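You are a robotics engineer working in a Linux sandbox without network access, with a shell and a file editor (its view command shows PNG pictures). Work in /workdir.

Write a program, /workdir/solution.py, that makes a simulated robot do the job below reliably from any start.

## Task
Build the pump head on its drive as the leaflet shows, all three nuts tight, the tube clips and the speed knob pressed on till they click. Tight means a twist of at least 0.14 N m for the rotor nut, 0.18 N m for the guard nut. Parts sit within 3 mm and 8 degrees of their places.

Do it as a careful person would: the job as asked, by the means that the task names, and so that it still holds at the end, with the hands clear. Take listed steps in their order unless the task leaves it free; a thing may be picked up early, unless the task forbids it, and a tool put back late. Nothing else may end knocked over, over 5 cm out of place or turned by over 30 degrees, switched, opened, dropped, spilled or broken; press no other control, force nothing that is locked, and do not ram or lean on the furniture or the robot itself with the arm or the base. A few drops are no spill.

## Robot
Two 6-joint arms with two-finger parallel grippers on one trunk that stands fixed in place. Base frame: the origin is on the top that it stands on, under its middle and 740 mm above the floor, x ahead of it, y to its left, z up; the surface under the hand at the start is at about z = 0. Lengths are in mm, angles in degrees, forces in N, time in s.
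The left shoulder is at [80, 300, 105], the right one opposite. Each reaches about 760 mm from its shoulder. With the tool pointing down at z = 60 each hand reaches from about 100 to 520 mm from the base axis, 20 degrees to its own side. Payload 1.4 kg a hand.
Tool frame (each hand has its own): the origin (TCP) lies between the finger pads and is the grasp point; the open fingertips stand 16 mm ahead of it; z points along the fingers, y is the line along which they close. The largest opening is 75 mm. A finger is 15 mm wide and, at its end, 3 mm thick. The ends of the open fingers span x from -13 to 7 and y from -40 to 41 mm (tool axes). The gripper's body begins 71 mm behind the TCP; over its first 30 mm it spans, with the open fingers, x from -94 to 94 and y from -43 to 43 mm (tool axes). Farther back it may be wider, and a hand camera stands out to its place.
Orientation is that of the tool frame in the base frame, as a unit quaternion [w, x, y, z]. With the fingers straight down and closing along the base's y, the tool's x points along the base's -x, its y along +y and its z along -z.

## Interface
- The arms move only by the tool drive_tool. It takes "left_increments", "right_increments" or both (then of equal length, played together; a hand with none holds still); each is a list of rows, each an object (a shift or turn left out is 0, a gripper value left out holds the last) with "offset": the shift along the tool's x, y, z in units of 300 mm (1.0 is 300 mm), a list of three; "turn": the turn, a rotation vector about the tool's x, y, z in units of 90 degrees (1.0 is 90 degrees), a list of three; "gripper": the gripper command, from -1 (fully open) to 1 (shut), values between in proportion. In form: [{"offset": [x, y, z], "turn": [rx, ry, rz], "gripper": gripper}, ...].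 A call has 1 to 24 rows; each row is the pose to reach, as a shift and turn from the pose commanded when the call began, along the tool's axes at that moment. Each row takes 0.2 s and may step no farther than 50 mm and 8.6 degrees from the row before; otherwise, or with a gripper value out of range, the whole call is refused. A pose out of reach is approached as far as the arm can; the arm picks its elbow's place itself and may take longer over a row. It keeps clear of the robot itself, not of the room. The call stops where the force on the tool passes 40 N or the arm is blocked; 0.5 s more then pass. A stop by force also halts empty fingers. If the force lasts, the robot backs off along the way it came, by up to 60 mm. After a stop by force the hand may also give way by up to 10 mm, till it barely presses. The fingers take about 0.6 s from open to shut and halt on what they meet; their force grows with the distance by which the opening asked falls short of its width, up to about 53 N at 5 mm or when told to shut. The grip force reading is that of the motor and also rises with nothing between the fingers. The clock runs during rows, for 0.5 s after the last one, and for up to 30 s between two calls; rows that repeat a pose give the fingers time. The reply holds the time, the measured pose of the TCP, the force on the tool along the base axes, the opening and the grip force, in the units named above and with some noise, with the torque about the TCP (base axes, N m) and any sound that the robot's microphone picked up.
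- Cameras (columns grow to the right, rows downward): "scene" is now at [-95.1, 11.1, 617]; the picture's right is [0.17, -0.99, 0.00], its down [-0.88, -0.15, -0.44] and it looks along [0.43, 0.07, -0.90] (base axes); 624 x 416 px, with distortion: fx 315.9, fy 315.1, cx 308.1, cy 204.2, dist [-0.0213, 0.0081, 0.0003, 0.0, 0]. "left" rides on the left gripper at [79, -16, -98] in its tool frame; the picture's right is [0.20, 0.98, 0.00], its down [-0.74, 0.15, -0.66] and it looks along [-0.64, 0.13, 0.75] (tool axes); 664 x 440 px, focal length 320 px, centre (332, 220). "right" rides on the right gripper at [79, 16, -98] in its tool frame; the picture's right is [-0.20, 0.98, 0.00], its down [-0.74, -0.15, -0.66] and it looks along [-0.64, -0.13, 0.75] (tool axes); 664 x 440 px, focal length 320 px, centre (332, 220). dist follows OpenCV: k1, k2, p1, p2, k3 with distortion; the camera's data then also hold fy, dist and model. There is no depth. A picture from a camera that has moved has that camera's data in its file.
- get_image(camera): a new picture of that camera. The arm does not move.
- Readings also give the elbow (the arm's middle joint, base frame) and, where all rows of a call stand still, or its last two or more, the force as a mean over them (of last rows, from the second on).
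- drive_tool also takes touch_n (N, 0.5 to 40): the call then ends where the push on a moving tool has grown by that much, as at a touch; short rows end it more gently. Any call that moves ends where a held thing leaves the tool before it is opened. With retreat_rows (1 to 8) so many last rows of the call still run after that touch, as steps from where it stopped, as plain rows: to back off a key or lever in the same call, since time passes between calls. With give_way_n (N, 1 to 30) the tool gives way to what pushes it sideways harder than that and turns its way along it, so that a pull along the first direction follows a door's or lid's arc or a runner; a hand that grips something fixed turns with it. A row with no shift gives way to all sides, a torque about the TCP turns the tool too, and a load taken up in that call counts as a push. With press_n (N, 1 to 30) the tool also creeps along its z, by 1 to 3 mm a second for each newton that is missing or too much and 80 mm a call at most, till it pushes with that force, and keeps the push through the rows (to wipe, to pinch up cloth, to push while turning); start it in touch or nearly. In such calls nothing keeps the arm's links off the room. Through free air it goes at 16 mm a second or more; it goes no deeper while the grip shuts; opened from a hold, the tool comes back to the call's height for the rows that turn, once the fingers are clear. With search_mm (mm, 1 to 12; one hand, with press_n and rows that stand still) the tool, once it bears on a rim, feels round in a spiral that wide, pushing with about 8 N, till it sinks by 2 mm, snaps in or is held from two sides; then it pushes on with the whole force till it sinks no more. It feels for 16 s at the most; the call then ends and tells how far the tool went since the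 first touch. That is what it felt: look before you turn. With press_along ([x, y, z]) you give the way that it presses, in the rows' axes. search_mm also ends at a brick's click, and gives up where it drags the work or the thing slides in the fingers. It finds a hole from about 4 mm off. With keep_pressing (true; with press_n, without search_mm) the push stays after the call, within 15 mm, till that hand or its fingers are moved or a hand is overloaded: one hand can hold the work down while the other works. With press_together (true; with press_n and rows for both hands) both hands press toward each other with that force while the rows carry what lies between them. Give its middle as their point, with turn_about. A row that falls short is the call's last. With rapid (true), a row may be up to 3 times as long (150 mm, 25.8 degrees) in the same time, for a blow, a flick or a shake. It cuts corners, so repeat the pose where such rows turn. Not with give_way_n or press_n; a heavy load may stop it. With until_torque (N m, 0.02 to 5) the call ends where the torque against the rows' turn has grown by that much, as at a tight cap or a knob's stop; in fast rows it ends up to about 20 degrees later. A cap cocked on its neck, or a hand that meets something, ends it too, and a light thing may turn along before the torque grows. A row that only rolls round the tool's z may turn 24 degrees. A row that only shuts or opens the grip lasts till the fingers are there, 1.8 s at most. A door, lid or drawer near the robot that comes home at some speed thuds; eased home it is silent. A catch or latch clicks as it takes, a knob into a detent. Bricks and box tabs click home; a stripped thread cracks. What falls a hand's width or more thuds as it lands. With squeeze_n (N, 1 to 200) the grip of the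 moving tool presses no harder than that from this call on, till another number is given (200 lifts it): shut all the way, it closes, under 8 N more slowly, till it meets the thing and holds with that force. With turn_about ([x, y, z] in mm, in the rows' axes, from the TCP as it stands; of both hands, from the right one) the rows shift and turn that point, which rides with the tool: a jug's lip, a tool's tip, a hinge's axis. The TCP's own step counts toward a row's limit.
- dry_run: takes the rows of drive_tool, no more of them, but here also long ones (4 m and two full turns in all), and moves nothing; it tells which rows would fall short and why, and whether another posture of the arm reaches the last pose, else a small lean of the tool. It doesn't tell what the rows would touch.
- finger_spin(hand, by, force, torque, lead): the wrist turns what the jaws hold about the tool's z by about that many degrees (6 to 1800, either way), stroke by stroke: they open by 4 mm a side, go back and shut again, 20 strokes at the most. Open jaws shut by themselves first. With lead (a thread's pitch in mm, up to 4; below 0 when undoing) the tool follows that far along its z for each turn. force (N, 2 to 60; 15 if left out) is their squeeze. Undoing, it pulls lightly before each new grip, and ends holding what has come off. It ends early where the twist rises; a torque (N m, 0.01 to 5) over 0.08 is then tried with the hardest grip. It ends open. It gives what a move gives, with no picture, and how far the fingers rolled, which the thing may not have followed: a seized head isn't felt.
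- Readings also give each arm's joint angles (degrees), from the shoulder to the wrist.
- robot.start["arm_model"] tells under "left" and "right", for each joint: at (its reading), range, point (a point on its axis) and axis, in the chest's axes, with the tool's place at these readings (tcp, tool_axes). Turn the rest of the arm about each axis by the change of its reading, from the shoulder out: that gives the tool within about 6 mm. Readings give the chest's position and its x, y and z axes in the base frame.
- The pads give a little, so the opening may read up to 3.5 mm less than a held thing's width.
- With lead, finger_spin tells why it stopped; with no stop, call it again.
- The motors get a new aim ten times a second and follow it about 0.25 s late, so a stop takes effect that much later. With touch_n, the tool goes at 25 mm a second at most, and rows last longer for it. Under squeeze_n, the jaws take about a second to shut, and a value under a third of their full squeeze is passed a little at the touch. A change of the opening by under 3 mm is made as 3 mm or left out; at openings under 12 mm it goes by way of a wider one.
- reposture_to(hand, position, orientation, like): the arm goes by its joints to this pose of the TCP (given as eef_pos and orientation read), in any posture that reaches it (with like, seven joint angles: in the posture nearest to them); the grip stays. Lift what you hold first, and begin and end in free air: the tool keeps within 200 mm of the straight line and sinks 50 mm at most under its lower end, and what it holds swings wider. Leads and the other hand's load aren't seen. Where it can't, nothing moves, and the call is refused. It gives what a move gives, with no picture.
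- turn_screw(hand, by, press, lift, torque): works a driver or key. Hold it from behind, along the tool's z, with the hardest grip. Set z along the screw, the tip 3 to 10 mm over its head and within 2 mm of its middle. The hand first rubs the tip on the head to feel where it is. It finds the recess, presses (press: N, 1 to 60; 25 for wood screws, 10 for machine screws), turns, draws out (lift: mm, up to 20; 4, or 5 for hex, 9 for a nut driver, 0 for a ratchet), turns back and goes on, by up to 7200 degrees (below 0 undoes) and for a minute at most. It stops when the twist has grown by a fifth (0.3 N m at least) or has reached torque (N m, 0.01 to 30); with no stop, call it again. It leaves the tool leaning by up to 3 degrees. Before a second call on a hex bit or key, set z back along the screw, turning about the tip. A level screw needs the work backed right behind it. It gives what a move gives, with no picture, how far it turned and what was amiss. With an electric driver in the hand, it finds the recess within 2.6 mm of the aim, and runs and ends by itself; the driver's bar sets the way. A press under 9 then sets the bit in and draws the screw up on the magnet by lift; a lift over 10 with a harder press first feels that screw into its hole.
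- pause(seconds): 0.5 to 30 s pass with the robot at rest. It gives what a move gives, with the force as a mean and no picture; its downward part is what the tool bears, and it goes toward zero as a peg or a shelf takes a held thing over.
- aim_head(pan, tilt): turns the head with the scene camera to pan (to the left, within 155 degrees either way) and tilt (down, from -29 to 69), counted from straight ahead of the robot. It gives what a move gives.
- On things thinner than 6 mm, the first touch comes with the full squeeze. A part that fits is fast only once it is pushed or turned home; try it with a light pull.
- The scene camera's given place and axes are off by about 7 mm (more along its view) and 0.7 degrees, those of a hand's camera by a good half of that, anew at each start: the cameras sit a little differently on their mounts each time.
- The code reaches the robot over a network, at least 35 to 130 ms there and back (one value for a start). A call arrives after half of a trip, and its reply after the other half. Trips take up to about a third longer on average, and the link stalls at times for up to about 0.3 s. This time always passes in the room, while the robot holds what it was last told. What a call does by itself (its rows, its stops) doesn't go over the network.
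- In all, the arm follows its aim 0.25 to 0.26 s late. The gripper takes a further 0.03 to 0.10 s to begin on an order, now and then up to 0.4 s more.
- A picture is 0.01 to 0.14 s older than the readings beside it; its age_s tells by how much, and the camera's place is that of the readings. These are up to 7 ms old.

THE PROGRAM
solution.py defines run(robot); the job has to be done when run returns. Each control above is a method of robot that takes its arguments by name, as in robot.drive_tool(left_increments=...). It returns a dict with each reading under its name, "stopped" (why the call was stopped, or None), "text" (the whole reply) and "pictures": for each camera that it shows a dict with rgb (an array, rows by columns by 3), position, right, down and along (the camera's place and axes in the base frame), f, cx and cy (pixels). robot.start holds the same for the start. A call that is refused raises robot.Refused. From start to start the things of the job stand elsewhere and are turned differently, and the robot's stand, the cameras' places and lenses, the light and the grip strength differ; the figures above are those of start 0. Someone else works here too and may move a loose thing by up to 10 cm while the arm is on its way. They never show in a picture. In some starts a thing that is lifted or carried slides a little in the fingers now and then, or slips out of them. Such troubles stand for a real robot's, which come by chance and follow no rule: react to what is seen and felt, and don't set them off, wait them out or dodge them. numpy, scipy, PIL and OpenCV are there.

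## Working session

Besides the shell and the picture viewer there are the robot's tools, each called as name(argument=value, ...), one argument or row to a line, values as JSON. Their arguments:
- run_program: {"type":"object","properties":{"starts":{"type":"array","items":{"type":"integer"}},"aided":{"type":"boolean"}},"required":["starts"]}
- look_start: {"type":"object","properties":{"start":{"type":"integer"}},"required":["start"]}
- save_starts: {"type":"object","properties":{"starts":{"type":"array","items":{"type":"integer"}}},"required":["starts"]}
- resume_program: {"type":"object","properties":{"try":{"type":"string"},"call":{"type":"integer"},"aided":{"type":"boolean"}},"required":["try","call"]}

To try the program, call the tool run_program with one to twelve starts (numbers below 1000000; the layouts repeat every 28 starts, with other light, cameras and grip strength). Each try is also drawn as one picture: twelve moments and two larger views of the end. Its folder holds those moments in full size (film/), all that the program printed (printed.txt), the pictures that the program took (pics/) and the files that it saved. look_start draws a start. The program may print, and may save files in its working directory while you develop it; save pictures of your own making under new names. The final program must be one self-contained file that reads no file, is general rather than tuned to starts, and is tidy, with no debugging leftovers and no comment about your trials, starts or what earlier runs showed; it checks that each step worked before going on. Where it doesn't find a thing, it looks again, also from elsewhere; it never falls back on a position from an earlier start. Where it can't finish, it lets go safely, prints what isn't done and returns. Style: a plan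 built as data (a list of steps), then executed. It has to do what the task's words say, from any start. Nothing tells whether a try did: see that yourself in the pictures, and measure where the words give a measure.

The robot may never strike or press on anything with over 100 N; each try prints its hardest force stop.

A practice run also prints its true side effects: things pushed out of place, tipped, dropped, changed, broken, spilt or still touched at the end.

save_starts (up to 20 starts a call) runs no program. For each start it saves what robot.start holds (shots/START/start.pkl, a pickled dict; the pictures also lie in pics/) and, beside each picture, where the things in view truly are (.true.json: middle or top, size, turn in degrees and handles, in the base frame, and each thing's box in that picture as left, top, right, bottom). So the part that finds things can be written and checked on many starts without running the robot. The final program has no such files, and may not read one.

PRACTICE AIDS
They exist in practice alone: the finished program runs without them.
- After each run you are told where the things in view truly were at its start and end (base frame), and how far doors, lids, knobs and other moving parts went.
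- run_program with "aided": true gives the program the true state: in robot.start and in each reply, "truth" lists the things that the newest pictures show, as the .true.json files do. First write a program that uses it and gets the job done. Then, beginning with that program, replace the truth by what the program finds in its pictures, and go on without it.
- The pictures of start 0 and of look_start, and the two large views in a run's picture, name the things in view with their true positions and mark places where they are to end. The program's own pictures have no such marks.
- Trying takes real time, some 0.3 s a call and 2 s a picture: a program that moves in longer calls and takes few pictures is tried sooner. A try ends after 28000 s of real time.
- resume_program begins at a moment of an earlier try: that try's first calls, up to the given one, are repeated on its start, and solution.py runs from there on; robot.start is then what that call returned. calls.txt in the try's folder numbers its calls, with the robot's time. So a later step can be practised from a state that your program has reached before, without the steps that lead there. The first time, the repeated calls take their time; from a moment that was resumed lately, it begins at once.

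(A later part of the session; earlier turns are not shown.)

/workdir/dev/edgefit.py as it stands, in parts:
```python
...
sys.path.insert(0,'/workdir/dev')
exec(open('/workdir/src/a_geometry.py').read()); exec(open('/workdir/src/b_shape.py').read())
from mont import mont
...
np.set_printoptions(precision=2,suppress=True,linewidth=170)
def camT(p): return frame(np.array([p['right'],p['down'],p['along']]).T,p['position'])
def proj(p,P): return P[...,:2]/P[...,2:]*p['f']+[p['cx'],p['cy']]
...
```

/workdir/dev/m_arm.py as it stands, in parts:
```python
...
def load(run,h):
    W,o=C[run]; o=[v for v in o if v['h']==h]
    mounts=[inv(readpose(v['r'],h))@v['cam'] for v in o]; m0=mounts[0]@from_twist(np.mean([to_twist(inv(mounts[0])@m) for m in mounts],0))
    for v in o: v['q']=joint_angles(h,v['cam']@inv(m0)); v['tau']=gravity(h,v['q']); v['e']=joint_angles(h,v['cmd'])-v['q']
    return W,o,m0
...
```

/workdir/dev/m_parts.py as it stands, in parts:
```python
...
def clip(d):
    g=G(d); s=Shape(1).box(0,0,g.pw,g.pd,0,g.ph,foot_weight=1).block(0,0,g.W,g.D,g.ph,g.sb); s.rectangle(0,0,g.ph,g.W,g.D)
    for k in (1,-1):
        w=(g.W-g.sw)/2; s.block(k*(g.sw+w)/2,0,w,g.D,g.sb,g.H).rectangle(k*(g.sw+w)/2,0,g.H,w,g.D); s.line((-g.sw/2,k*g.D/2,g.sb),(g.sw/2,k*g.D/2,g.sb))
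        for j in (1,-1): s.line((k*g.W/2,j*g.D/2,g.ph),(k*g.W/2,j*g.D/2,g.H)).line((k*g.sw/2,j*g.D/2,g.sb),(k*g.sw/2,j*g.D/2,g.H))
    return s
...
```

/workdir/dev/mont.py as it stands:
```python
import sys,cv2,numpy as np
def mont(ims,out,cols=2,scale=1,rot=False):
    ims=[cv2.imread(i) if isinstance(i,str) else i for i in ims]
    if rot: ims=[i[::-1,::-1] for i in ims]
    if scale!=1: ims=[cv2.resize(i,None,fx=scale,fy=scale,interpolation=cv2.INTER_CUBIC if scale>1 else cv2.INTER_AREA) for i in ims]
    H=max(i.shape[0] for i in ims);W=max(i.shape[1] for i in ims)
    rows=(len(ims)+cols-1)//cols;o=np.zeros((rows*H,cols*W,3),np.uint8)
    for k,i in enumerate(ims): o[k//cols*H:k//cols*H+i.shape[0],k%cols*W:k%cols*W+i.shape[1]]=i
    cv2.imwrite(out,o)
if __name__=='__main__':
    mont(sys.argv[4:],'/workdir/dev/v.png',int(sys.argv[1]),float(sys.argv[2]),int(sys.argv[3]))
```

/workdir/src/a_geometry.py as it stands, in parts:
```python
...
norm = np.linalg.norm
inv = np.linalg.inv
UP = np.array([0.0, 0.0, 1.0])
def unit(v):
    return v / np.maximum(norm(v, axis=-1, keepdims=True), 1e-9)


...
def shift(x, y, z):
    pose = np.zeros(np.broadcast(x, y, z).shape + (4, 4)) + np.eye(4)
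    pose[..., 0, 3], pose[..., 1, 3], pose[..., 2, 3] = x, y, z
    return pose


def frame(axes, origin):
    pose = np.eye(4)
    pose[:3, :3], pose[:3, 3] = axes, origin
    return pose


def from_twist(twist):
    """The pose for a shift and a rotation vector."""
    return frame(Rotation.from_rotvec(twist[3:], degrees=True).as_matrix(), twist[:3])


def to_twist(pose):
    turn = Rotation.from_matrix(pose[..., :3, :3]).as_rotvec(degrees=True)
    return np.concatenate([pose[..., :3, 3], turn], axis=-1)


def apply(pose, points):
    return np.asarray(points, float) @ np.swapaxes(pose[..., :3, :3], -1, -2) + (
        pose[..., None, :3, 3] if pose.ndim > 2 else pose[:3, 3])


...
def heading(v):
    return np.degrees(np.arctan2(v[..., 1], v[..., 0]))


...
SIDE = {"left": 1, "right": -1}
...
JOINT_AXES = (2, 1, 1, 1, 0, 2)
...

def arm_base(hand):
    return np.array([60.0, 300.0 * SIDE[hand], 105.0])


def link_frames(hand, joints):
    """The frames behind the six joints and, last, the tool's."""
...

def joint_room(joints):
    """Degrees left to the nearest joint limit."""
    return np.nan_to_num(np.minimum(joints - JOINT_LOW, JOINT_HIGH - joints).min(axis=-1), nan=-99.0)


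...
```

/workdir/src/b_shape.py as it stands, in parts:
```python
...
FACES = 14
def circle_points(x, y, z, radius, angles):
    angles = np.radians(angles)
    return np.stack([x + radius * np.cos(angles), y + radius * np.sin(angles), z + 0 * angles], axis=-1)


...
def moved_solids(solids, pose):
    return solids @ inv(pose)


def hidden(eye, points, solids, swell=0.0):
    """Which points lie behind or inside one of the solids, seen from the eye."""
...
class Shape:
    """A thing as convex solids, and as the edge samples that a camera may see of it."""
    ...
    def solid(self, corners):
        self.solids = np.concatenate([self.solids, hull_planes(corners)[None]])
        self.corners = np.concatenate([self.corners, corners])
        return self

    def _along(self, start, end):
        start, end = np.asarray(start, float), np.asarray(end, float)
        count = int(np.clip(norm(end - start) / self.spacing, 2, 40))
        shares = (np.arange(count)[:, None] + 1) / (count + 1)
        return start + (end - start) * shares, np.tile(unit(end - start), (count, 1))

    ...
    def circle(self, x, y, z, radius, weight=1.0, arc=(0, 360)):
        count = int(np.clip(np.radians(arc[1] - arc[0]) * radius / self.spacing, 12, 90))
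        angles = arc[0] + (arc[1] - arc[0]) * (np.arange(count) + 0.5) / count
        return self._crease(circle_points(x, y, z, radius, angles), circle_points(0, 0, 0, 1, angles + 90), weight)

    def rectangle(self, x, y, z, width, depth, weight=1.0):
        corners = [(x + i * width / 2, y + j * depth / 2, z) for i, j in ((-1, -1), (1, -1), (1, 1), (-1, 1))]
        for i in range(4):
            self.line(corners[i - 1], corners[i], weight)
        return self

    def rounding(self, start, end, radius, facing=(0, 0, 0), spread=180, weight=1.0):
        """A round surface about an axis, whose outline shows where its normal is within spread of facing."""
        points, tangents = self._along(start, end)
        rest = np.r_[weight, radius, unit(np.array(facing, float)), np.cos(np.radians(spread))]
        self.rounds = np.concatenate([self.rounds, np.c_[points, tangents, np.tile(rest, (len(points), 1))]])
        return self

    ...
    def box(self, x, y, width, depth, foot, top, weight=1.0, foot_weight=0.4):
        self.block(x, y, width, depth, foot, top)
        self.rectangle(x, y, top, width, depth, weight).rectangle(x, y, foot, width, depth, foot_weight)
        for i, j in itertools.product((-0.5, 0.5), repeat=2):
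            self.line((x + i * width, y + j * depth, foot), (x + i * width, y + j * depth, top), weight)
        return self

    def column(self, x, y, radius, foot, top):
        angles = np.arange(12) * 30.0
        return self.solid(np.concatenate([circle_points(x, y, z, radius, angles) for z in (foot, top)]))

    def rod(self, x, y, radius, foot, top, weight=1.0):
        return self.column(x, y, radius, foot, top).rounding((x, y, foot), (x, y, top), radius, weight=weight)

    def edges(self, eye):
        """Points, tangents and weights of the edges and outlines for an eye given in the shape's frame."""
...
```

View /workdir/dev/v.png

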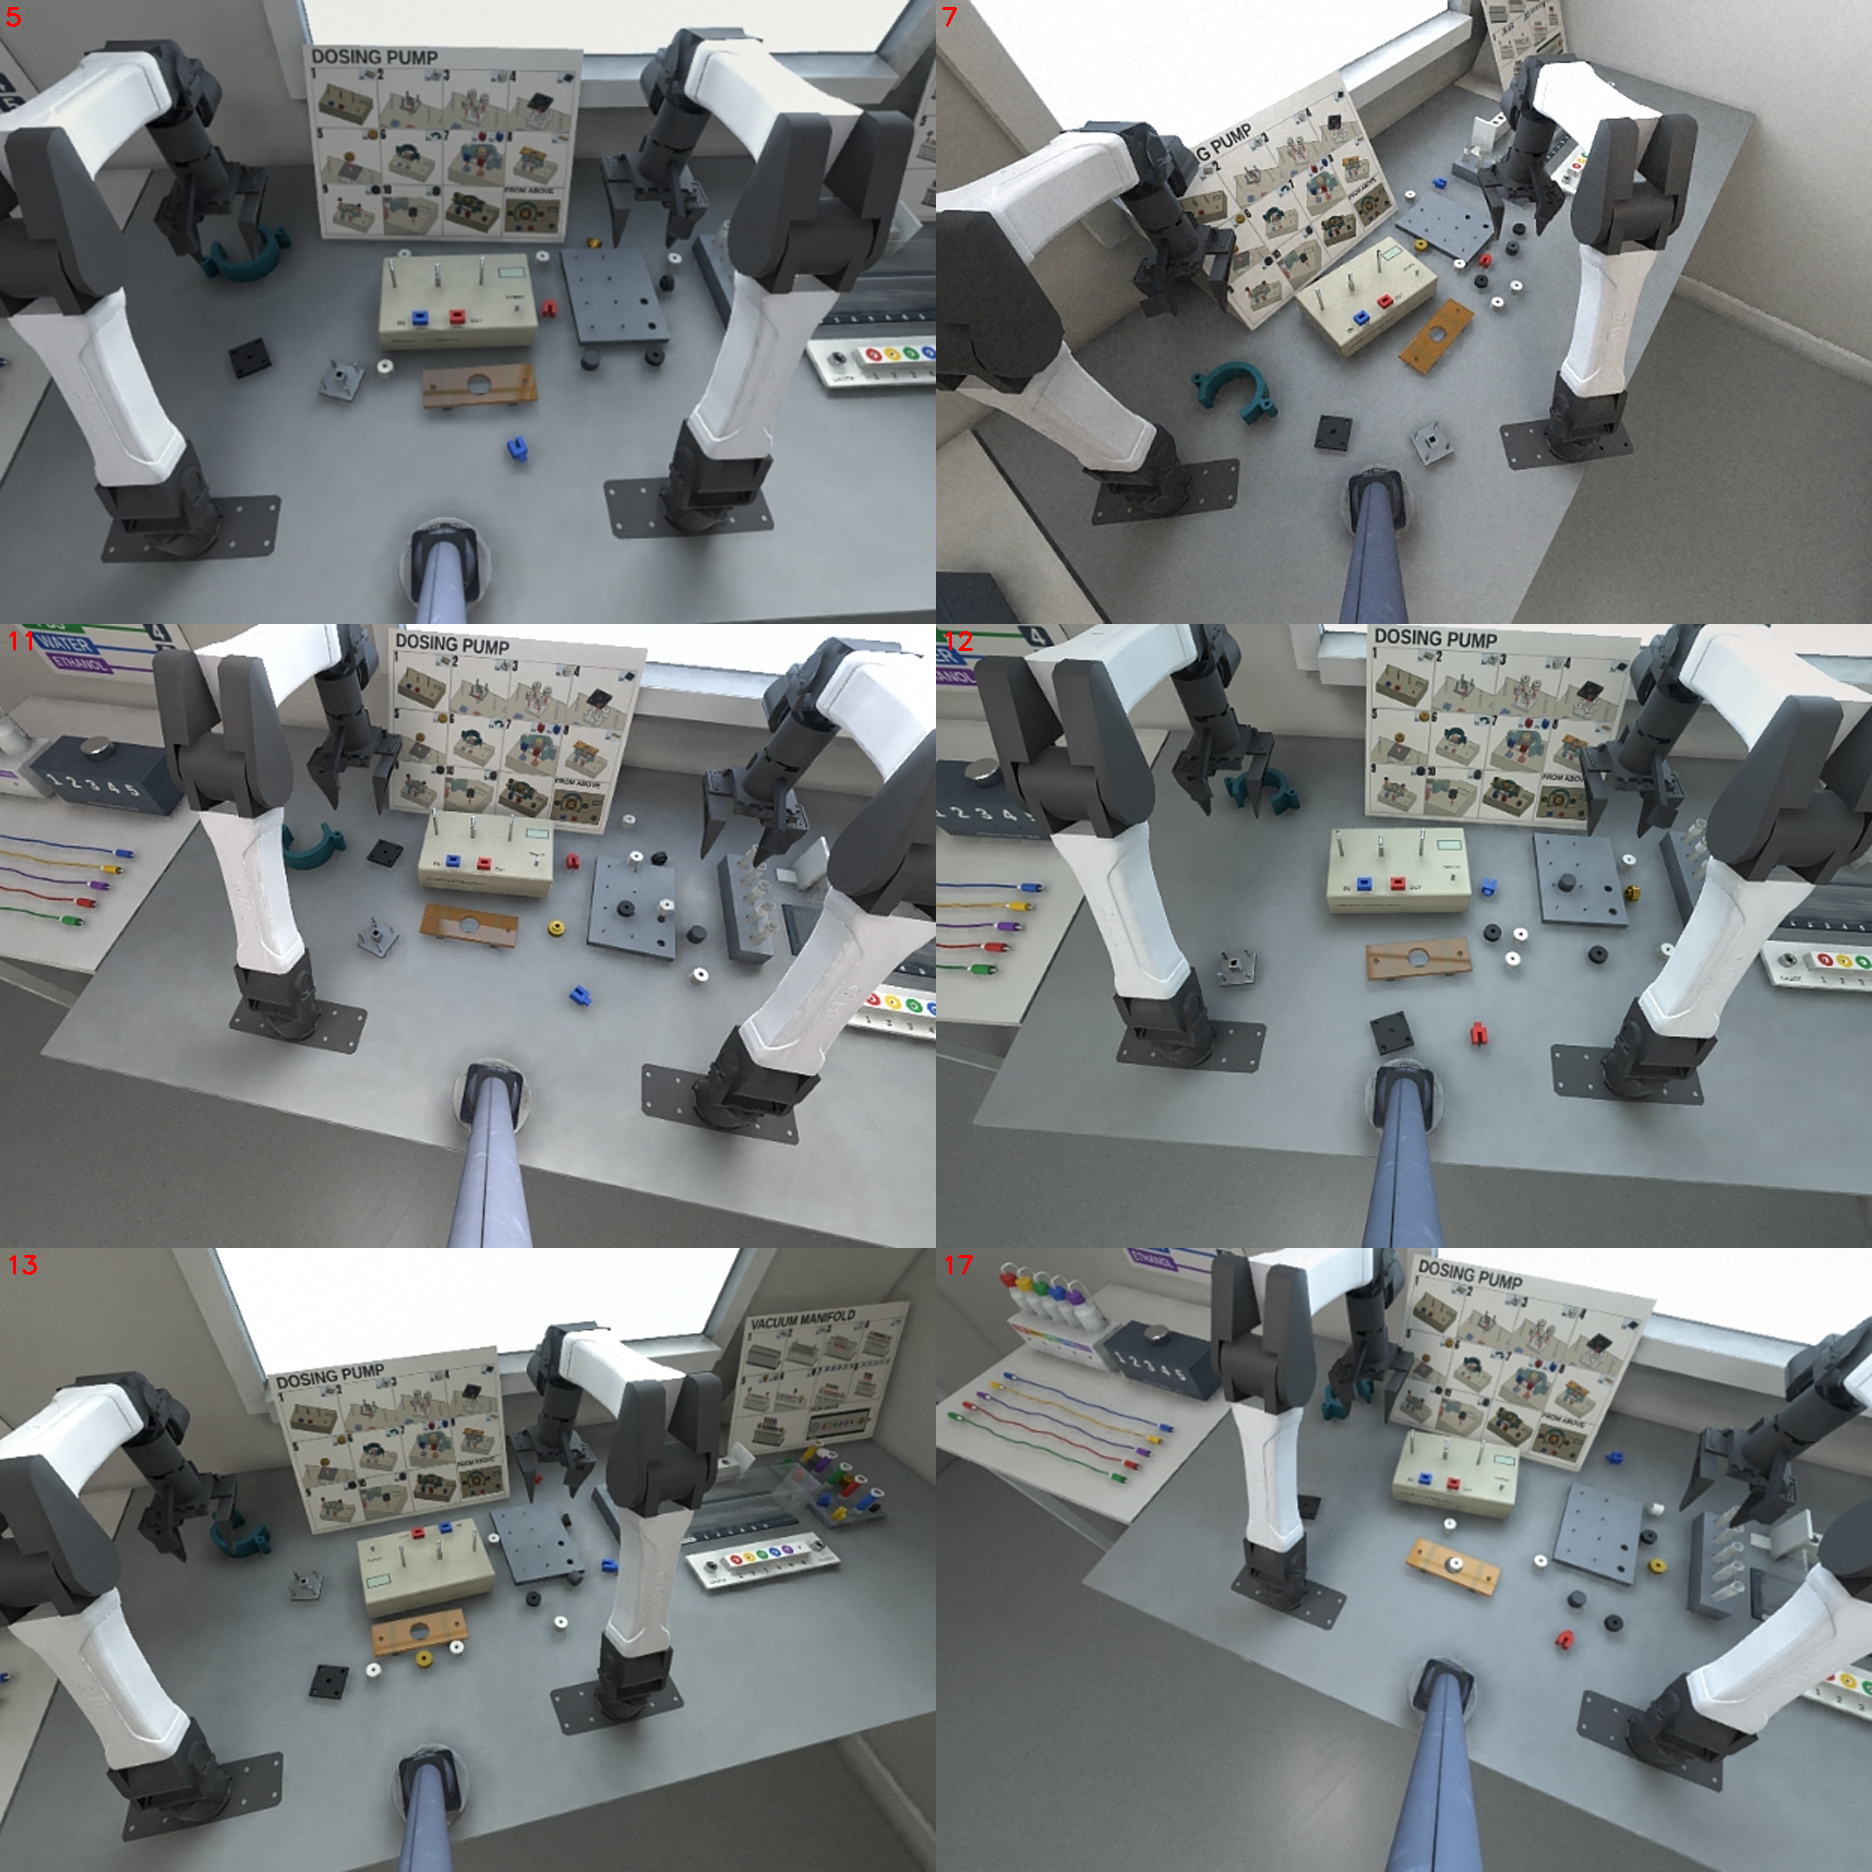

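```bash
cd /workdir && python - <<'E'
import re
s=open('src/a_geometry.py').read()
s=s.replace('''def apply(pose, points):''','''def adjoint(pose):
    """Carries twists from a pose's own frame to the frame that it is given in."""
    axes, matrix = pose[:3, :3], np.zeros((6, 6))
    matrix[:3, :3] = matrix[3:, 3:] = axes
    matrix[:3, 3:] = np.radians(np.cross(pose[:3, 3], axes.T).T)
    return matrix


def apply(pose, points):''')
s=s.replace('''def joint_room(joints):''','''def gravity_torques(joints):
    """Rough torques of the arm's own weight on its joints, in N m."""
    frames = link_frames("left", joints)
    torques = np.zeros(np.shape(joints))
    for link, centre, mass in LINK_MASSES:
        centre = frames[link][..., :3, :] @ np.r_[centre, 1]
        for i in range(1, link + 1):
            moment = np.cross(centre - frames[i][..., :3, 3], -9.81e-3 * mass * UP)
            torques[..., i] += np.sum(moment * frames[i][..., :3, JOINT_AXES[i]], axis=-1)
    return torques


def joint_room(joints):''')
s=s.replace('''

def arm_base(hand):''','''LINK_MASSES = ((1, (0, 0, 130), 1.0), (2, (130, 0, 40), 1.0), (3, (20, 0, -40), 0.45), (4, (0, 0, -30), 0.4),
               (5, (0, 0, -80), 0.75))


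def arm_base(hand):''')
open('src/a_geometry.py','w').write(s)
s=open('src/b_shape.py').read()
s=s.replace('''    def _along(self''','''    @property
    def centre(self):
        return (self.corners.min(axis=0) + self.corners.max(axis=0)) / 2

    @property
    def radius(self):
        return norm(self.corners - self.centre, axis=1).max()

    def _along(self''')
s=s.replace("count = int(np.clip(norm(end - start) / self.spacing, 2, 40))","count = int(np.clip(norm(end - start) / self.spacing, 3, 40))")
open('src/b_shape.py','w').write(s)
E
cat > src/c_models.py <<'E'


# ---------------------------------------------------------------- the things, each in its own frame, foot at z = 0

QUARTERS = list(itertools.product((-1, 1), repeat=2))
DECK = 55.0
SHAFT, SHAFT_TOP, SQUARE_TOP = (-27.5, 10.0), 102.0, 79.0
POST_SPAN, POST_TOP = 64.2, 113.0
STUB, STUB_TOP = (84.8, -40.1), 68.0
SOCKET_SPAN, SOCKET_Y, SOCKET_TOP = 26.05, -52.2, 65.3
PIN_SPAN, PIN_TOP = 18.0, 34.0
ROTOR_BASE, HUB_TOP, PLATE_HEIGHT, TRACK_HEIGHT, GUARD_HEIGHT, PEG_LENGTH = 7.0, 26.0, 8.0, 37.0, 8.0, 9.0


def drive_shape():
    shape, bevel = Shape(2.0), 3.5
    x, y, z = 112.5 - bevel, 70 - bevel, DECK - bevel
    shape.block(0, 0, 2 * x + bevel, 2 * y + bevel, 0, z + bevel / 2).block(0, 0, 2 * x, 2 * y, 0, DECK)
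    for side in (1, -1):
        shape.rounding((-x, side * y, z), (x, side * y, z), bevel, (0, side, 1), 47)
        shape.rounding((side * x, -y, z), (side * x, y, z), bevel, (side, 0, 1), 47)
        post, socket = (SHAFT[0] + side * POST_SPAN, SHAFT[1]), (SHAFT[0] + side * SOCKET_SPAN, SOCKET_Y)
        shape.rod(*post, 2.85, DECK, POST_TOP).circle(*post, POST_TOP, 2.3, 0.3)
        shape.box(*socket, 21.6, 17.5, DECK, SOCKET_TOP, foot_weight=1).rectangle(*socket, SOCKET_TOP, 10.5, 6.45)
    for i, j in QUARTERS:
        shape.rounding((i * x, j * y, bevel), (i * x, j * y, z), bevel, (i, j, 0), 47)
    shape.box(*SHAFT, 7.6, 7.6, DECK, SQUARE_TOP, 0.5, 0.3)
    shape.rod(*SHAFT, 2.85, SQUARE_TOP, SHAFT_TOP).circle(*SHAFT, SHAFT_TOP, 2.3, 0.3)
    shape.rod(*STUB, 2.9, DECK, STUB_TOP).circle(*STUB, STUB_TOP, 2.3, 0.3).circle(*STUB, DECK, 2.9, 0.3)
    return shape.rectangle(84.7, 30.1, DECK, 40, 20)


def rotor_shape():
    shape = Shape().box(0, 0, 50, 50, 0, ROTOR_BASE).box(0, 0, 13.5, 13.5, ROTOR_BASE, HUB_TOP)
    for i, j in QUARTERS:
        pin = (i * PIN_SPAN, j * PIN_SPAN)
        shape.rod(*pin, 2.48, ROTOR_BASE, PIN_TOP).circle(*pin, PIN_TOP, 2.0, 0.3)
    return shape.rectangle(0, 0, HUB_TOP, 9.1, 9.1)


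def plate_shape():
    shape = Shape().box(0, 0, 50, 50, 0.3, PLATE_HEIGHT - 0.3, foot_weight=1).circle(0, 0, PLATE_HEIGHT - 0.3, 3.4, 0.5)
    for i, j in QUARTERS:
        shape.circle(i * PIN_SPAN, j * PIN_SPAN, PLATE_HEIGHT - 0.3, 2.85, 0.5)
    return shape


def roller_shape():
    shape = Shape(1.2).rod(0, 0, 11, 0.4, 17.6)
    for z in (0.4, 17.6):
        shape.circle(0, 0, z, 11).circle(0, 0, z, 2.7)
    return shape


def nut_shape():
    shape = Shape(1.2).rod(0, 0, 13.3, 6, 16).rod(0, 0, 7.5, 0, 6).circle(0, 0, 0, 7.5)
    return shape.circle(0, 0, 16, 13.3).circle(0, 0, 6, 13.3).circle(0, 0, 16, 3.35).circle(0, 0, 0, 3.35)


def knob_shape():
    shape = Shape(1.2).rod(0, 0, 13, 0, 18.3).column(0, 0, 11.7, 0, 19.6)
    return shape.circle(0, 0, 19.6, 11.7, 0.5).circle(0, 0, 18.3, 13).circle(0, 0, 0, 13).circle(0, 0, 0, 3.2)


def clip_shape():
    width, depth, slot, floor, top = 19.8, 15.6, 6.0, 15.7, 30.0
    shape = Shape(1.2).box(0, 0, 9.8, 5.6, 0, PEG_LENGTH, foot_weight=1).block(0, 0, width, depth, PEG_LENGTH, floor)
    shape.rectangle(0, 0, PEG_LENGTH, width, depth)
    for side in (1, -1):
        prong = (side * (width + slot) / 4, 0, (width - slot) / 2, depth)
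        shape.block(*prong, floor, top).rectangle(*prong[:2], top, *prong[2:])
        shape.line((-slot / 2, side * depth / 2, floor), (slot / 2, side * depth / 2, floor))
    for i, j in QUARTERS:
        shape.line((i * width / 2, j * depth / 2, PEG_LENGTH), (i * width / 2, j * depth / 2, top))
        shape.line((i * slot / 2, j * depth / 2, floor), (i * slot / 2, j * depth / 2, top))
    return shape


def track_shape():
    shape, arc, inner, outer, top = Shape(2.0), (-39.7, 219.7), 39.9, 51.0, TRACK_HEIGHT - 0.2
    angles = np.linspace(*arc, 19)
    for i in range(18):
        shape.solid(np.concatenate([circle_points(0, 0, z, radius, angles[i:i + 2])
                                    for z in (0, top) for radius in (inner + 0.3, outer)]))
    for radius in (inner, outer):
        shape.circle(0, 0, top, radius, 1, arc).circle(0, 0, 0.2, radius, 0.6, arc)
    shape.rounding((0, 0, 0), (0, 0, top), outer, (0, 1, 0), 130)
    for end in arc:
        face = [circle_points(0, 0, z, radius, end) for z, radius in ((0, inner), (top, inner), (top, outer), (0, outer))]
        for i in range(4):
            shape.line(face[i - 1], face[i])
    for side, middle in ((1, 0), (-1, 180)):
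        x = side * POST_SPAN
        shape.rod(x, 0, 8.9, 0, top).block(side * 54, 0, 10, 10, 0, top).circle(x, 0, top, 3.6)
        shape.circle(x, 0, top, 8.9, 1, (middle - 145, middle + 145)).circle(x, 0, 0.2, 8.9, 0.6)
    return shape


def guard_shape():
    shape, top = Shape(2.0), GUARD_HEIGHT
    for side in (1, -1):
        shape.block(side * 47.6, 0, 60.8, 56, 0, top).block(0, side * 22.6, 40, 10.8, 0, top)
        shape.circle(side * POST_SPAN, 0, top, 3.4, 0.6)
    for i, j in QUARTERS:
        shape.line((i * 78, j * 28, 0), (i * 78, j * 28, top), 0.5)
    return shape.rectangle(0, 0, top, 156, 56).rectangle(0, 0, 0, 156, 56, 0.7).circle(0, 0, top, 17.1)


FINGER_EDGES = (((-42.0, 1.55, -27.5), (-6.1, -0.4, 12.45)), ((-6.1, -0.4, 12.45), (6.4, -0.54, 12.9)),
                ((6.5, 2.5, 14.2), (6.3, 7.2, -10.9)), ((6.4, 7.9, -14.0), (6.4, 20.8, -44.4)))
FINGER_PIECES = (((-6.5, -0.5, 13), (6.5, -0.5, 13), (-6.5, 2.5, 14), (6.5, 2.5, 14),
                  (-29, 1, -13), (6.5, 1, -13), (-29, 7.5, -13), (6.5, 7.5, -13)),
                 ((-29, 1, -13), (6.5, 1, -13), (-29, 7.5, -13), (6.5, 7.5, -13),
                  (-66, 3, -54), (6.5, 3, -54), (-66, 25, -54), (6.5, 25, -54)))


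def gripper_shape(opening):
    """What the hand's own camera sees of it, in the tool's frame."""
    shape = Shape().block(-44, 0, 104, 150, -90, -52)
    for side in (1, -1):
        for piece in FINGER_PIECES:
            shape.solid((np.array(piece) + (0, opening / 2, 0)) * (1, side, 1))
        for edge in FINGER_EDGES:
            shape.line(*(np.array(edge) + (0, opening / 2, 0)) * (1, side, 1))
    return shape


def finger_balls():
    """Balls (x, y, z, radius) that fill the finger on the +y side when the hand is shut."""
    balls = []
    for z in (13.5, 10.5, 7, 3, -1.5, -6.5, -12, -19, -27, -36, -46):
        inner, outer = np.interp(z, (-54, 13), (3, -0.5)), np.interp(z, (-54, -13, 14), (25, 7.5, 2.5))
        radius = (outer - inner) / 2
        far = np.interp(z - radius / 2, (-55, -33, 14), (-96, -49, -6.5))
        count = int((6.5 - far) / (2 * radius + 1)) + 1
        balls += [(x, inner + radius, z, radius) for x in np.linspace(far + radius, 6.8 - radius, count)]
    return np.array(balls)


FINGER_BALLS = finger_balls()
PALM_BALLS = np.array([(x, y, -70, 19) for x in (-80, -56, -32, -8) for y in (-30, 0, 30)]
                      + [(-44, 0, z, 36) for z in (-105, -135, -165)] + [(-85, 0, -100, 20)])
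CAMERA_BALLS = np.array([(87, -18, -108, 19), (60, -15, -119, 8), (40, -12, -120, 8), (20, -9, -121, 8)])
LINK_BALLS = {1: np.array([(0, 0, z, 45) for z in (110, 160, 210, 264)]),
              2: np.array([(x, 0, 60, 40) for x in (40, 90, 140, 190, 245)]),
              3: np.array([(0, 0, -35, 40), (60, 0, -72, 38)])}


def hand_balls(hand, opening):
    fingers = FINGER_BALLS + (0, opening / 2, 0, 0)
    return np.concatenate([fingers, fingers * (1, -1, 1, 1), PALM_BALLS, CAMERA_BALLS * (1, SIDE[hand], 1, 1)])
E
cat > src/d_vision.py <<'E'


# ---------------------------------------------------------------- matching shapes to pictures

Outline = namedtuple("Outline", "points pixels normals weights motion share")
Match = namedtuple("Match", "pose quality information pull share")
BINS = 8
EDGE_NOISE = 0.9


def sample_image(image, pixels):
    pixels = np.asarray(pixels, np.float32)
    return cv2.remap(image, pixels, None, cv2.INTER_LINEAR, borderMode=cv2.BORDER_REPLICATE)


class Picture:
    """One picture. Poses and solids given to it are in its camera's frame."""

    def __init__(self, data):
        self.rgb = np.asarray(data["rgb"], np.float32)
        self.size = np.array(self.rgb.shape[1::-1])
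        self.focal = np.array([data["f"], data.get("fy", data["f"])])
        self.middle = np.array([data["cx"], data["cy"]])
        self.distortion = np.array(data.get("dist", [0, 0]), float)[:2]
        axes = Rotation.from_matrix(np.array([data["right"], data["down"], data["along"]]).T).as_matrix()
        self.given_pose = frame(axes, data["position"])
        smooth = cv2.GaussianBlur(self.rgb, (0, 0), 0.6)
        self.slopes = [cv2.Scharr(smooth, -1, *order, scale=1 / (32 * np.sqrt(3))) for order in ((1, 0), (0, 1))]
        self.grain = max(1.5, 2.2 * np.percentile(norm(np.concatenate(self.slopes, axis=2), axis=2), 35))
        self._maps = {}

    def project(self, points):
        flat = points[..., :2] / np.maximum(points[..., 2:], 1)
        square = np.minimum(np.sum(flat ** 2, axis=-1, keepdims=True), 3)
        return flat * (1 + square * (self.distortion[0] + square * self.distortion[1])) * self.focal + self.middle

    def rays(self, pixels):
        seen = flat = (np.asarray(pixels) - self.middle) / self.focal
        for _ in range(4):
            square = np.sum(flat ** 2, axis=-1, keepdims=True)
            flat = seen / (1 + square * (self.distortion[0] + square * self.distortion[1]))
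        return np.concatenate([flat, np.ones_like(flat[..., :1])], axis=-1)

    def shows(self, points, border=3):
        pixels = self.project(points)
        return (points[..., 2] > 20) & np.all((pixels > border) & (pixels < self.size - 1 - border), axis=-1)

    def outline(self, shape, pose, blockers, limit=900):
        """The visible edge samples of a shape, and how they move in the picture as the shape is twisted."""
        eye = inv(pose)[:3, 3]
        points, tangents, weights = shape.edges(eye)
        slant = norm(np.cross(tangents, unit(points - eye)), axis=1)
        chosen = np.flatnonzero((weights > 0) & (slant > 0.2))
        chosen = chosen[::len(chosen) // (2 * limit) + 1]
        chosen = chosen[~hidden(eye, points[chosen], shape.solids, -0.25)]
        whole = weights[chosen].sum()
        seen = apply(pose, points[chosen])
        chosen = chosen[self.shows(seen) & ~hidden(np.zeros(3), seen, blockers, 0.6)]
        points, tangents, weights = points[chosen], tangents[chosen], weights[chosen]
        pixels = self.project(apply(pose, points))
        steps = [np.eye(3)[i] + 0 * points for i in range(3)] + [np.radians(np.cross(axis, points)) for axis in np.eye(3)]
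        motion = (self.project(apply(pose, points + 0.01 * np.array(steps + [tangents]))) - pixels) / 0.01
        normals = unit(motion[6])[:, ::-1] * (1, -1)
        length = np.minimum(norm(motion[6], axis=1) * shape.spacing / 2, 1)
        return Outline(points, pixels, normals, weights * length, motion[:6], weights.sum() / max(whole, 1e-9))

    def nearest_edges(self, pixels, normals, reach):
        """For each sample the distance along its normal to the likeliest edge, and how clear that edge is."""
        steps = np.arange(-reach - 0.5, reach + 0.6, 0.5)
        tangents = normals[:, ::-1] * (1, -1)
        line = pixels[:, None] + normals[:, None] * steps[:, None]
        dx, dy = (sum(sample_image(slope, line + tangents[:, None] * k) for k in (-1, 0, 1)) / 3 for slope in self.slopes)
        across = norm(dx * normals[:, None, :1] + dy * normals[:, None, 1:], axis=2)
        along = norm(dx * tangents[:, None, :1] + dy * tangents[:, None, 1:], axis=2)[:, 1:-1]
        before, peak, after = across[:, :-2], across[:, 1:-1], across[:, 2:]
        crest = (peak >= before) & (peak > after)
        offsets = steps[1:-1] + crest * 0.25 * (before - after) / np.minimum(before - 2 * peak + after, -1e-6)
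        clear = crest * peak ** 2 / (peak ** 2 + 5 * along ** 2 + self.grain ** 2)
        best = np.argmax(clear * peak ** 0.4 * np.exp(-1.2 * (offsets / reach) ** 2), axis=1)
        rows = np.arange(len(best))
        return offsets[rows, best], clear[rows, best]

    def edge_maps(self, blur):
        """How clearly edges of each direction run near each pixel; about zero on plain and on busy ground."""
        if blur not in self._maps:
            if blur:
                self._maps[blur] = np.array([cv2.GaussianBlur(layer, (0, 0), blur) for layer in self.edge_maps(0)])
            else:
                dx, dy = self.slopes
                xx, xy, yy = (np.sum(a * b, axis=2) for a, b in ((dx, dx), (dx, dy), (dy, dy)))
                total = xx + yy + np.float32((1.5 * self.grain) ** 2)
                turns = np.arange(BINS, dtype=np.float32) * np.float32(np.pi / BINS)
                layers = np.array([((xx * c * c + 2 * xy * c * s + yy * s * s) / total) ** 3
                                   for c, s in zip(np.cos(turns), np.sin(turns))])
                self._maps[0] = layers - layers.mean(axis=0)
        return self._maps[blur]

    def support(self, outline, twists, blur):
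        """How well the outline lies on edges after each of the twists."""
        some = slice(None, None, len(outline.weights) // 110 + 1)
        motion = outline.motion[:, some].astype(np.float32)
        pixels = outline.pixels[some].astype(np.float32) + np.tensordot(twists.astype(np.float32), motion, 1)
        pixels = np.clip(pixels + 0.5, 0, (self.size - 1).astype(np.float32)).astype(np.int32)
        bins = np.round(heading(outline.normals[some]) * BINS / 180).astype(np.int32) % BINS
        index = (bins * self.size[1] + pixels[..., 1]) * self.size[0] + pixels[..., 0]
        return self.edge_maps(blur).ravel()[index] @ outline.weights[some] / outline.weights[some].sum()

    def search(self, outline, cov, keep=3):
        """The best few twists, well apart from each other, out of those that the covariance allows."""
        rng = np.random.default_rng(0)
        root = np.linalg.cholesky(cov + 1e-9 * np.eye(6))
        across = np.einsum("knc,nc->nk", outline.motion, outline.normals) @ root
        spreads, axes = np.linalg.eigh(across.T @ across / len(across))
        spreads, root = np.sqrt(np.maximum(spreads, 1e-9)), root @ axes
        blurs = [1.0, 2.0, 4.0]
        while len(blurs) > 1 and np.prod(np.maximum(3.5 * spreads / blurs[-2], 1)) < 4000:
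            blurs.pop()
        count = int(np.clip(np.prod(np.maximum(3.5 * spreads / blurs[-1], 1)), 60, 12000))
        draws = rng.normal(size=(count, 6)) * np.where(spreads > blurs[-1] / 2, 1.2, 0)
        for blur in blurs[::-1] + [1.0]:
            scores = self.support(outline, draws @ root.T, blur) * np.exp(-0.015 * np.sum(draws ** 2, axis=1))
            best = []
            while len(best) < (keep if blur == 1 else 4 * keep) and scores.max() > -1:
                best.append((scores.max(), draws[scores.argmax()]))
                scores[norm((draws - best[-1][1]) * spreads, axis=1) < 2 * blur] = -2
            jitter = rng.normal(size=(60, 1, 6)) * np.minimum(0.5 * blur / spreads, 0.5)
            jitter[0] = 0
            draws = (np.array([draw for _, draw in best]) + jitter).reshape(-1, 6)
        return [(score, root @ draw) for score, draw in best]

    def refine(self, shape, expected, cov, blockers, twist=np.zeros(6), reaches=(4, 3, 2, 2)):
        """Draws the shape's edges onto the picture's. The pull is the information times the twist still to go."""
        stiffness = inv(cov + 1e-8 * np.eye(6))
        for reach in reaches:
            pose = expected @ from_twist(twist)
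            outline = self.outline(shape, pose, blockers)
            if len(outline.weights) < 15:
                return Match(pose, 0.0, np.zeros((6, 6)), np.zeros(6), outline.share)
            offsets, clear = self.nearest_edges(outline.pixels, outline.normals, reach)
            slope = np.einsum("knc,nc->nk", outline.motion, outline.normals)
            step = np.zeros(6)
            for _ in range(4):
                misses = offsets - slope @ step
                trust = outline.weights * clear ** 2 / (1 + (misses / (0.3 * reach)) ** 2) ** 2 / EDGE_NOISE ** 2
                information, pull = slope.T @ (slope * trust[:, None]), slope.T @ (trust * offsets)
                step = np.linalg.solve(information + stiffness, pull - stiffness @ twist)
            twist = twist + step
        quality = np.sum(outline.weights * clear * np.exp(-0.5 * (misses / 0.8) ** 2)) / outline.weights.sum()
        return Match(expected @ from_twist(twist), quality, information, pull - information @ step, outline.share)

    def match(self, shape, guesses, blockers, keep=3):
        """Matches for the best of the guesses, each a pose with its covariance, the best first."""
        leads = []
        for pose, cov in guesses:
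            outline = self.outline(shape, pose, blockers, 150)
            if len(outline.weights) >= 15:
                leads += [(score, pose, cov, twist) for score, twist in self.search(outline, cov, 2)]
        leads.sort(key=lambda lead: -lead[0])
        matches = [(self.refine(shape, pose, cov, blockers, twist), pose, cov) for _, pose, cov, twist in leads[:keep]]
        return sorted(matches, key=lambda found: -found[0].quality)
E
cat > src/e_filter.py <<'E'


# ---------------------------------------------------------------- estimating where everything truly is

STATES = 220
MATCH_FLOOR = np.diag([0.15, 0.15, 0.35, 0.1, 0.1, 0.1]) ** 2


class Estimate(namedtuple("Estimate", "pose slope")):
    """A pose, and the twist in its own frame for a change of each of the filter's states."""

    @classmethod
    def exact(cls, pose):
        return cls(pose, np.zeros((6, STATES)))

    def __matmul__(self, other):
        return Estimate(self.pose @ other.pose, adjoint(inv(other.pose)) @ self.slope + other.slope)

    def inverse(self):
        return Estimate(inv(self.pose), -adjoint(self.pose) @ self.slope)


def spread_in(pose, point, sigmas):
    """The covariance of twists in a pose's frame, for sigmas along its parent's axes and about one of its points."""
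    carry = adjoint(inv(pose) @ shift(*apply(pose, point)))
    return carry @ np.diag(np.square(sigmas)) @ carry.T


class Filter:
    """An iterated Kalman filter over the errors of the arms and cameras and the poses of the things."""

    def __init__(self):
        self.mean, self.cov, self.used = np.zeros(STATES), np.zeros((STATES, STATES)), 0

    def add(self, sigmas, mean=0.0):
        block = slice(self.used, self.used + 6)
        self.used += 6
        self.renew(block, np.diag(np.square(sigmas)), mean)
        return block

    def renew(self, block, cov, mean=0.0):
        self.cov[block, :] = self.cov[:, block] = 0
        self.cov[block, block], self.mean[block] = cov, mean

    def fade(self, block, share, sigmas):
        """Keeps a share of what is known of a passing error."""
        self.mean[block] *= share
        self.cov[block, :] *= share
        self.cov[:, block] *= share
        self.cov[block, block] += np.diag(np.square(sigmas)) * (1 - share ** 2)

    def rebase(self, block, estimate):
        """Makes a block stand for the error of an estimate."""
        change = np.eye(STATES)
        change[block] = estimate.slope
        self.cov, self.mean[block] = change @ self.cov @ change.T, 0

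    def twist(self, block):
        slope = np.zeros((6, STATES))
        slope[:, block] = np.eye(6)
        return Estimate(from_twist(self.mean[block]), slope)

    def spread(self, estimate):
        return estimate.slope @ self.cov @ estimate.slope.T

    def update(self, relation, pose, information, pull=np.zeros(6)):
        """Takes in that relation() was measured to be this pose."""
        before = self.mean.copy()
        for _ in range(3):
            estimate = relation()
            shared = self.cov @ estimate.slope.T
            gain = shared @ inv(np.eye(6) + information @ estimate.slope @ shared)
            miss = to_twist(inv(estimate.pose) @ pose) + estimate.slope @ (self.mean - before)
            self.mean = before + gain @ (information @ miss + pull)
        self.cov -= gain @ information @ shared.T
        self.cov = (self.cov + self.cov.T) / 2

    def take_match(self, relation, match, centre):
        """Takes in a match, allowing for the errors that all of its edge samples share."""
        view = Rotation.align_vectors(unit(apply(match.pose, centre)), UP)[0].as_matrix()
        carry = adjoint(inv(match.pose) @ frame(view, apply(match.pose, centre)))
        damping = inv(np.eye(6) + match.information @ carry @ MATCH_FLOOR @ carry.T)
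        self.update(relation, match.pose, damping @ match.information, damping @ match.pull)


class Thing:
    """A thing on the bench, in a hand or on another thing, which is then its parent."""

    def __init__(self, filter_, name, kind):
        self.filter, self.name, self.kind, self.shape = filter_, name, kind, kind.shape
        self.block = filter_.add(np.zeros(6))
        self.parent, self.anchor = None, None
        self.seen_close = False

    def within_parent(self):
        return Estimate.exact(self.anchor) @ self.filter.twist(self.block)

    def locate(self):
        return self.parent.locate() @ self.within_parent() if self.parent else self.within_parent()

    @property
    def pose(self):
        return self.locate().pose

    @property
    def centre(self):
        return apply(self.pose, self.shape.centre)

    def put(self, pose, sigmas, parent=None):
        """Starts afresh from a pose in the parent's frame."""
        self.parent, self.anchor = parent, pose
        self.filter.renew(self.block, spread_in(pose, self.shape.centre, sigmas))

    def hand_to(self, parent):
        estimate = parent.locate().inverse() @ self.locate() if parent else self.locate()
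        self.filter.rebase(self.block, estimate)
        self.parent, self.anchor = parent, estimate.pose

    def loosen(self, sigmas, point=None):
        """Allows that it has moved by so much along its parent's axes, and turned so much about a point of its own."""
        point = self.shape.centre if point is None else point
        self.filter.cov[self.block, self.block] += spread_in(self.within_parent().pose, point, sigmas)

    def pin(self, pose, sigmas, point=None):
        """Takes in that it lies at a pose in its parent's frame, within the sigmas."""
        point = self.shape.centre if point is None else point
        self.filter.update(self.within_parent, pose, inv(spread_in(pose, point, sigmas)))
E
cat > dev/lib.py <<'E'
import glob,sys,pickle,json,time,os
sys.path.insert(0,'/workdir/dev')
for _f in sorted(glob.glob('/workdir/src/*.py')): exec(compile(open(_f).read(),_f,'exec'))
from mont import mont
np.set_printoptions(precision=2,suppress=True,linewidth=170)
NONE=np.zeros((0,FACES,4))
def draw(p,items,size=420,pad=14,flip=True):
    """items: (shape,pose,blockers)"""
    U=[p.outline(*it).pixels for it in items]; uv=np.concatenate(U)
    if not len(uv): uv=np.array([[0,0],p.size])
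    lo=np.maximum(uv.min(0)-pad,0).astype(int);hi=np.minimum(uv.max(0)+pad,p.size).astype(int); s=size/(hi-lo).max()
    im=cv2.resize((255*(p.rgb[lo[1]:hi[1],lo[0]:hi[0],::-1]/255)**.8).astype('u1'),None,fx=s,fy=s,interpolation=cv2.INTER_CUBIC)
    for u,c in zip(U,itertools.cycle([(0,255,0),(255,0,255),(0,255,255),(255,255,0)])):
        for q in (u-lo+.5)*s-.5: cv2.circle(im,tuple((q*16).astype(int)),12,c,-1,cv2.LINE_AA,4)
    return np.ascontiguousarray(im[::-1,::-1] if flip else im)
def label(im,t): cv2.putText(im,t,(3,16),0,.5,(0,0,255),2); return im
E
cat > dev/t_vis.py <<'E'
from lib import *
MM=pickle.load(open('mounts.pkl','rb')); C=pickle.load(open('calib.pkl','rb')); sh=drive_shape()
for run in C:
    W,o=C[run]; res=[]; t0=time.time()
    st,log=pickle.load(open(f'../runs/{run}/log.pkl','rb'))
    P=[(h,p) for l in log if l[0]=='get_image' for h,p in l[2]['pictures'].items() if h!='scene']
    for v in o[::3]:
        h,pd=min(P,key=lambda hp: norm(np.array(hp[1]['position'])-v['cam'][:3,3])); p=Picture(pd)
        bl=moved_solids(gripper_shape(75).solids,inv(MM[run,h]))
        M=inv(p.given_pose)@W; A=adjoint(inv(M)@MM[run,h].__class__((4,4))*0+inv(M)@inv(MM[run,h])@shift(-44,0,-190)); cov=A@np.diag([7,7,7,2.5,2.5,2.5])**2@A.T
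        m=p.match(sh,[(M,cov)],bl); d=to_twist(inv(v['M'])@m[0][0].pose) if m else np.zeros(6)
        res.append([m[0][0].quality,m[-1][0].quality,norm(d[:3]),norm(d[3:]),p.grain])
    print(run,(time.time()-t0)/len(res)); print(np.array(res).T)
E
cd dev; sed -i 's/inv(M)@MM\[run,h\].__class__((4,4))\*0+//' t_vis.py; python t_vis.py
```

```text
008_start6 0.10947497685750325
[[0.76 0.74 0.83 0.78 0.79 0.79 0.78 0.75 0.75 0.79 0.81 0.81 0.81 0.81 0.81 0.81 0.82 0.82 0.8  0.78 0.78 0.81 0.81 0.81 0.78 0.78 0.79]
 [0.73 0.55 0.83 0.78 0.79 0.73 0.78 0.72 0.48 0.63 0.8  0.81 0.81 0.54 0.81 0.81 0.82 0.82 0.8  0.78 0.68 0.81 0.8  0.8  0.78 0.78 0.79]
 [0.14 0.19 0.03 0.09 0.17 0.15 0.07 0.17 0.24 0.08 0.07 0.07 0.04 0.04 0.04 0.06 0.08 0.12 0.05 0.09 0.3  0.21 0.06 0.16 0.07 2.33 0.13]
 [0.09 0.09 0.08 0.09 0.09 0.14 0.05 0.11 0.06 0.08 0.07 0.05 0.05 0.05 0.04 0.05 0.05 0.07 0.05 0.06 0.11 0.08 0.07 0.07 0.05 0.36 0.05]
 [2.29 2.31 2.28 2.35 2.39 2.34 2.37 2.31 2.3  2.41 2.28 2.29 2.31 2.27 2.3  2.29 2.26 1.5  1.55 1.52 1.63 1.5  1.5  1.56 1.5  1.57 1.55]]
008_start0 0.10803485768181938
[[0.83 0.82 0.8  0.8  0.81 0.84 0.83 0.79 0.75 0.79 0.8  0.79 0.79 0.8  0.8  0.8  0.8  0.79 0.83 0.81 0.8  0.84 0.74 0.84 0.83 0.78 0.79 0.84]
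 [0.83 0.82 0.8  0.8  0.81 0.84 0.83 0.79 0.75 0.79 0.79 0.79 0.79 0.54 0.8  0.8  0.8  0.78 0.8  0.81 0.61 0.84 0.74 0.84 0.83 0.78 0.79 0.84]
 [0.18 0.05 0.22 0.06 0.12 0.2  0.31 0.21 0.23 0.18 0.14 0.23 0.18 0.21 0.15 0.17 0.14 0.25 0.05 0.2  0.07 0.03 0.09 0.09 0.15 0.08 0.14 0.11]
 [0.1  0.12 0.28 0.13 0.13 0.11 0.24 0.22 0.27 0.06 0.1  0.1  0.1  0.09 0.1  0.09 0.09 0.13 0.   0.16 0.07 0.02 0.07 0.06 0.04 0.03 0.05 0.03]
 [2.23 2.21 2.13 2.43 2.22 2.35 2.38 2.23 2.13 2.22 2.26 2.27 2.27 2.27 2.24 2.27 2.25 2.27 2.67 2.61 2.64 2.74 2.47 2.7  2.69 2.61 2.51 2.81]]
008_start14 0.12189833606992449
[[0.83 0.84 0.89 0.85 0.83 0.83 0.85 0.82 0.8  0.86 0.85 0.84 0.84 0.85 0.85 0.84 0.84 0.84 0.74 0.76 0.78 0.75 0.78 0.75 0.73 0.75 0.75 0.78]
 [0.83 0.84 0.89 0.72 0.83 0.83 0.84 0.82 0.8  0.86 0.85 0.84 0.84 0.85 0.85 0.84 0.84 0.84 0.74 0.75 0.78 0.75 0.78 0.75 0.73 0.75 0.62 0.78]
 [0.08 0.06 0.1  0.07 0.05 0.24 0.1  0.15 0.18 0.16 0.1  0.16 0.12 0.13 0.25 0.13 0.25 0.14 0.08 0.16 0.12 0.06 0.13 0.06 0.1  0.35 0.2  0.05]
 [0.07 0.01 0.07 0.08 0.04 0.12 0.06 0.04 0.1  0.1  0.05 0.09 0.07 0.08 0.09 0.07 0.1  0.09 0.02 0.05 0.08 0.05 0.06 0.05 0.05 0.07 0.02 0.04]
 [1.5  1.5  1.5  1.5  1.5  1.5  1.5  1.5  1.5  1.5  1.5  1.5  1.5  1.5  1.5  1.5  1.5  1.5  2.03 2.06 2.18 2.18 2.22 2.17 2.2  2.05 2.09 2.09]]
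```

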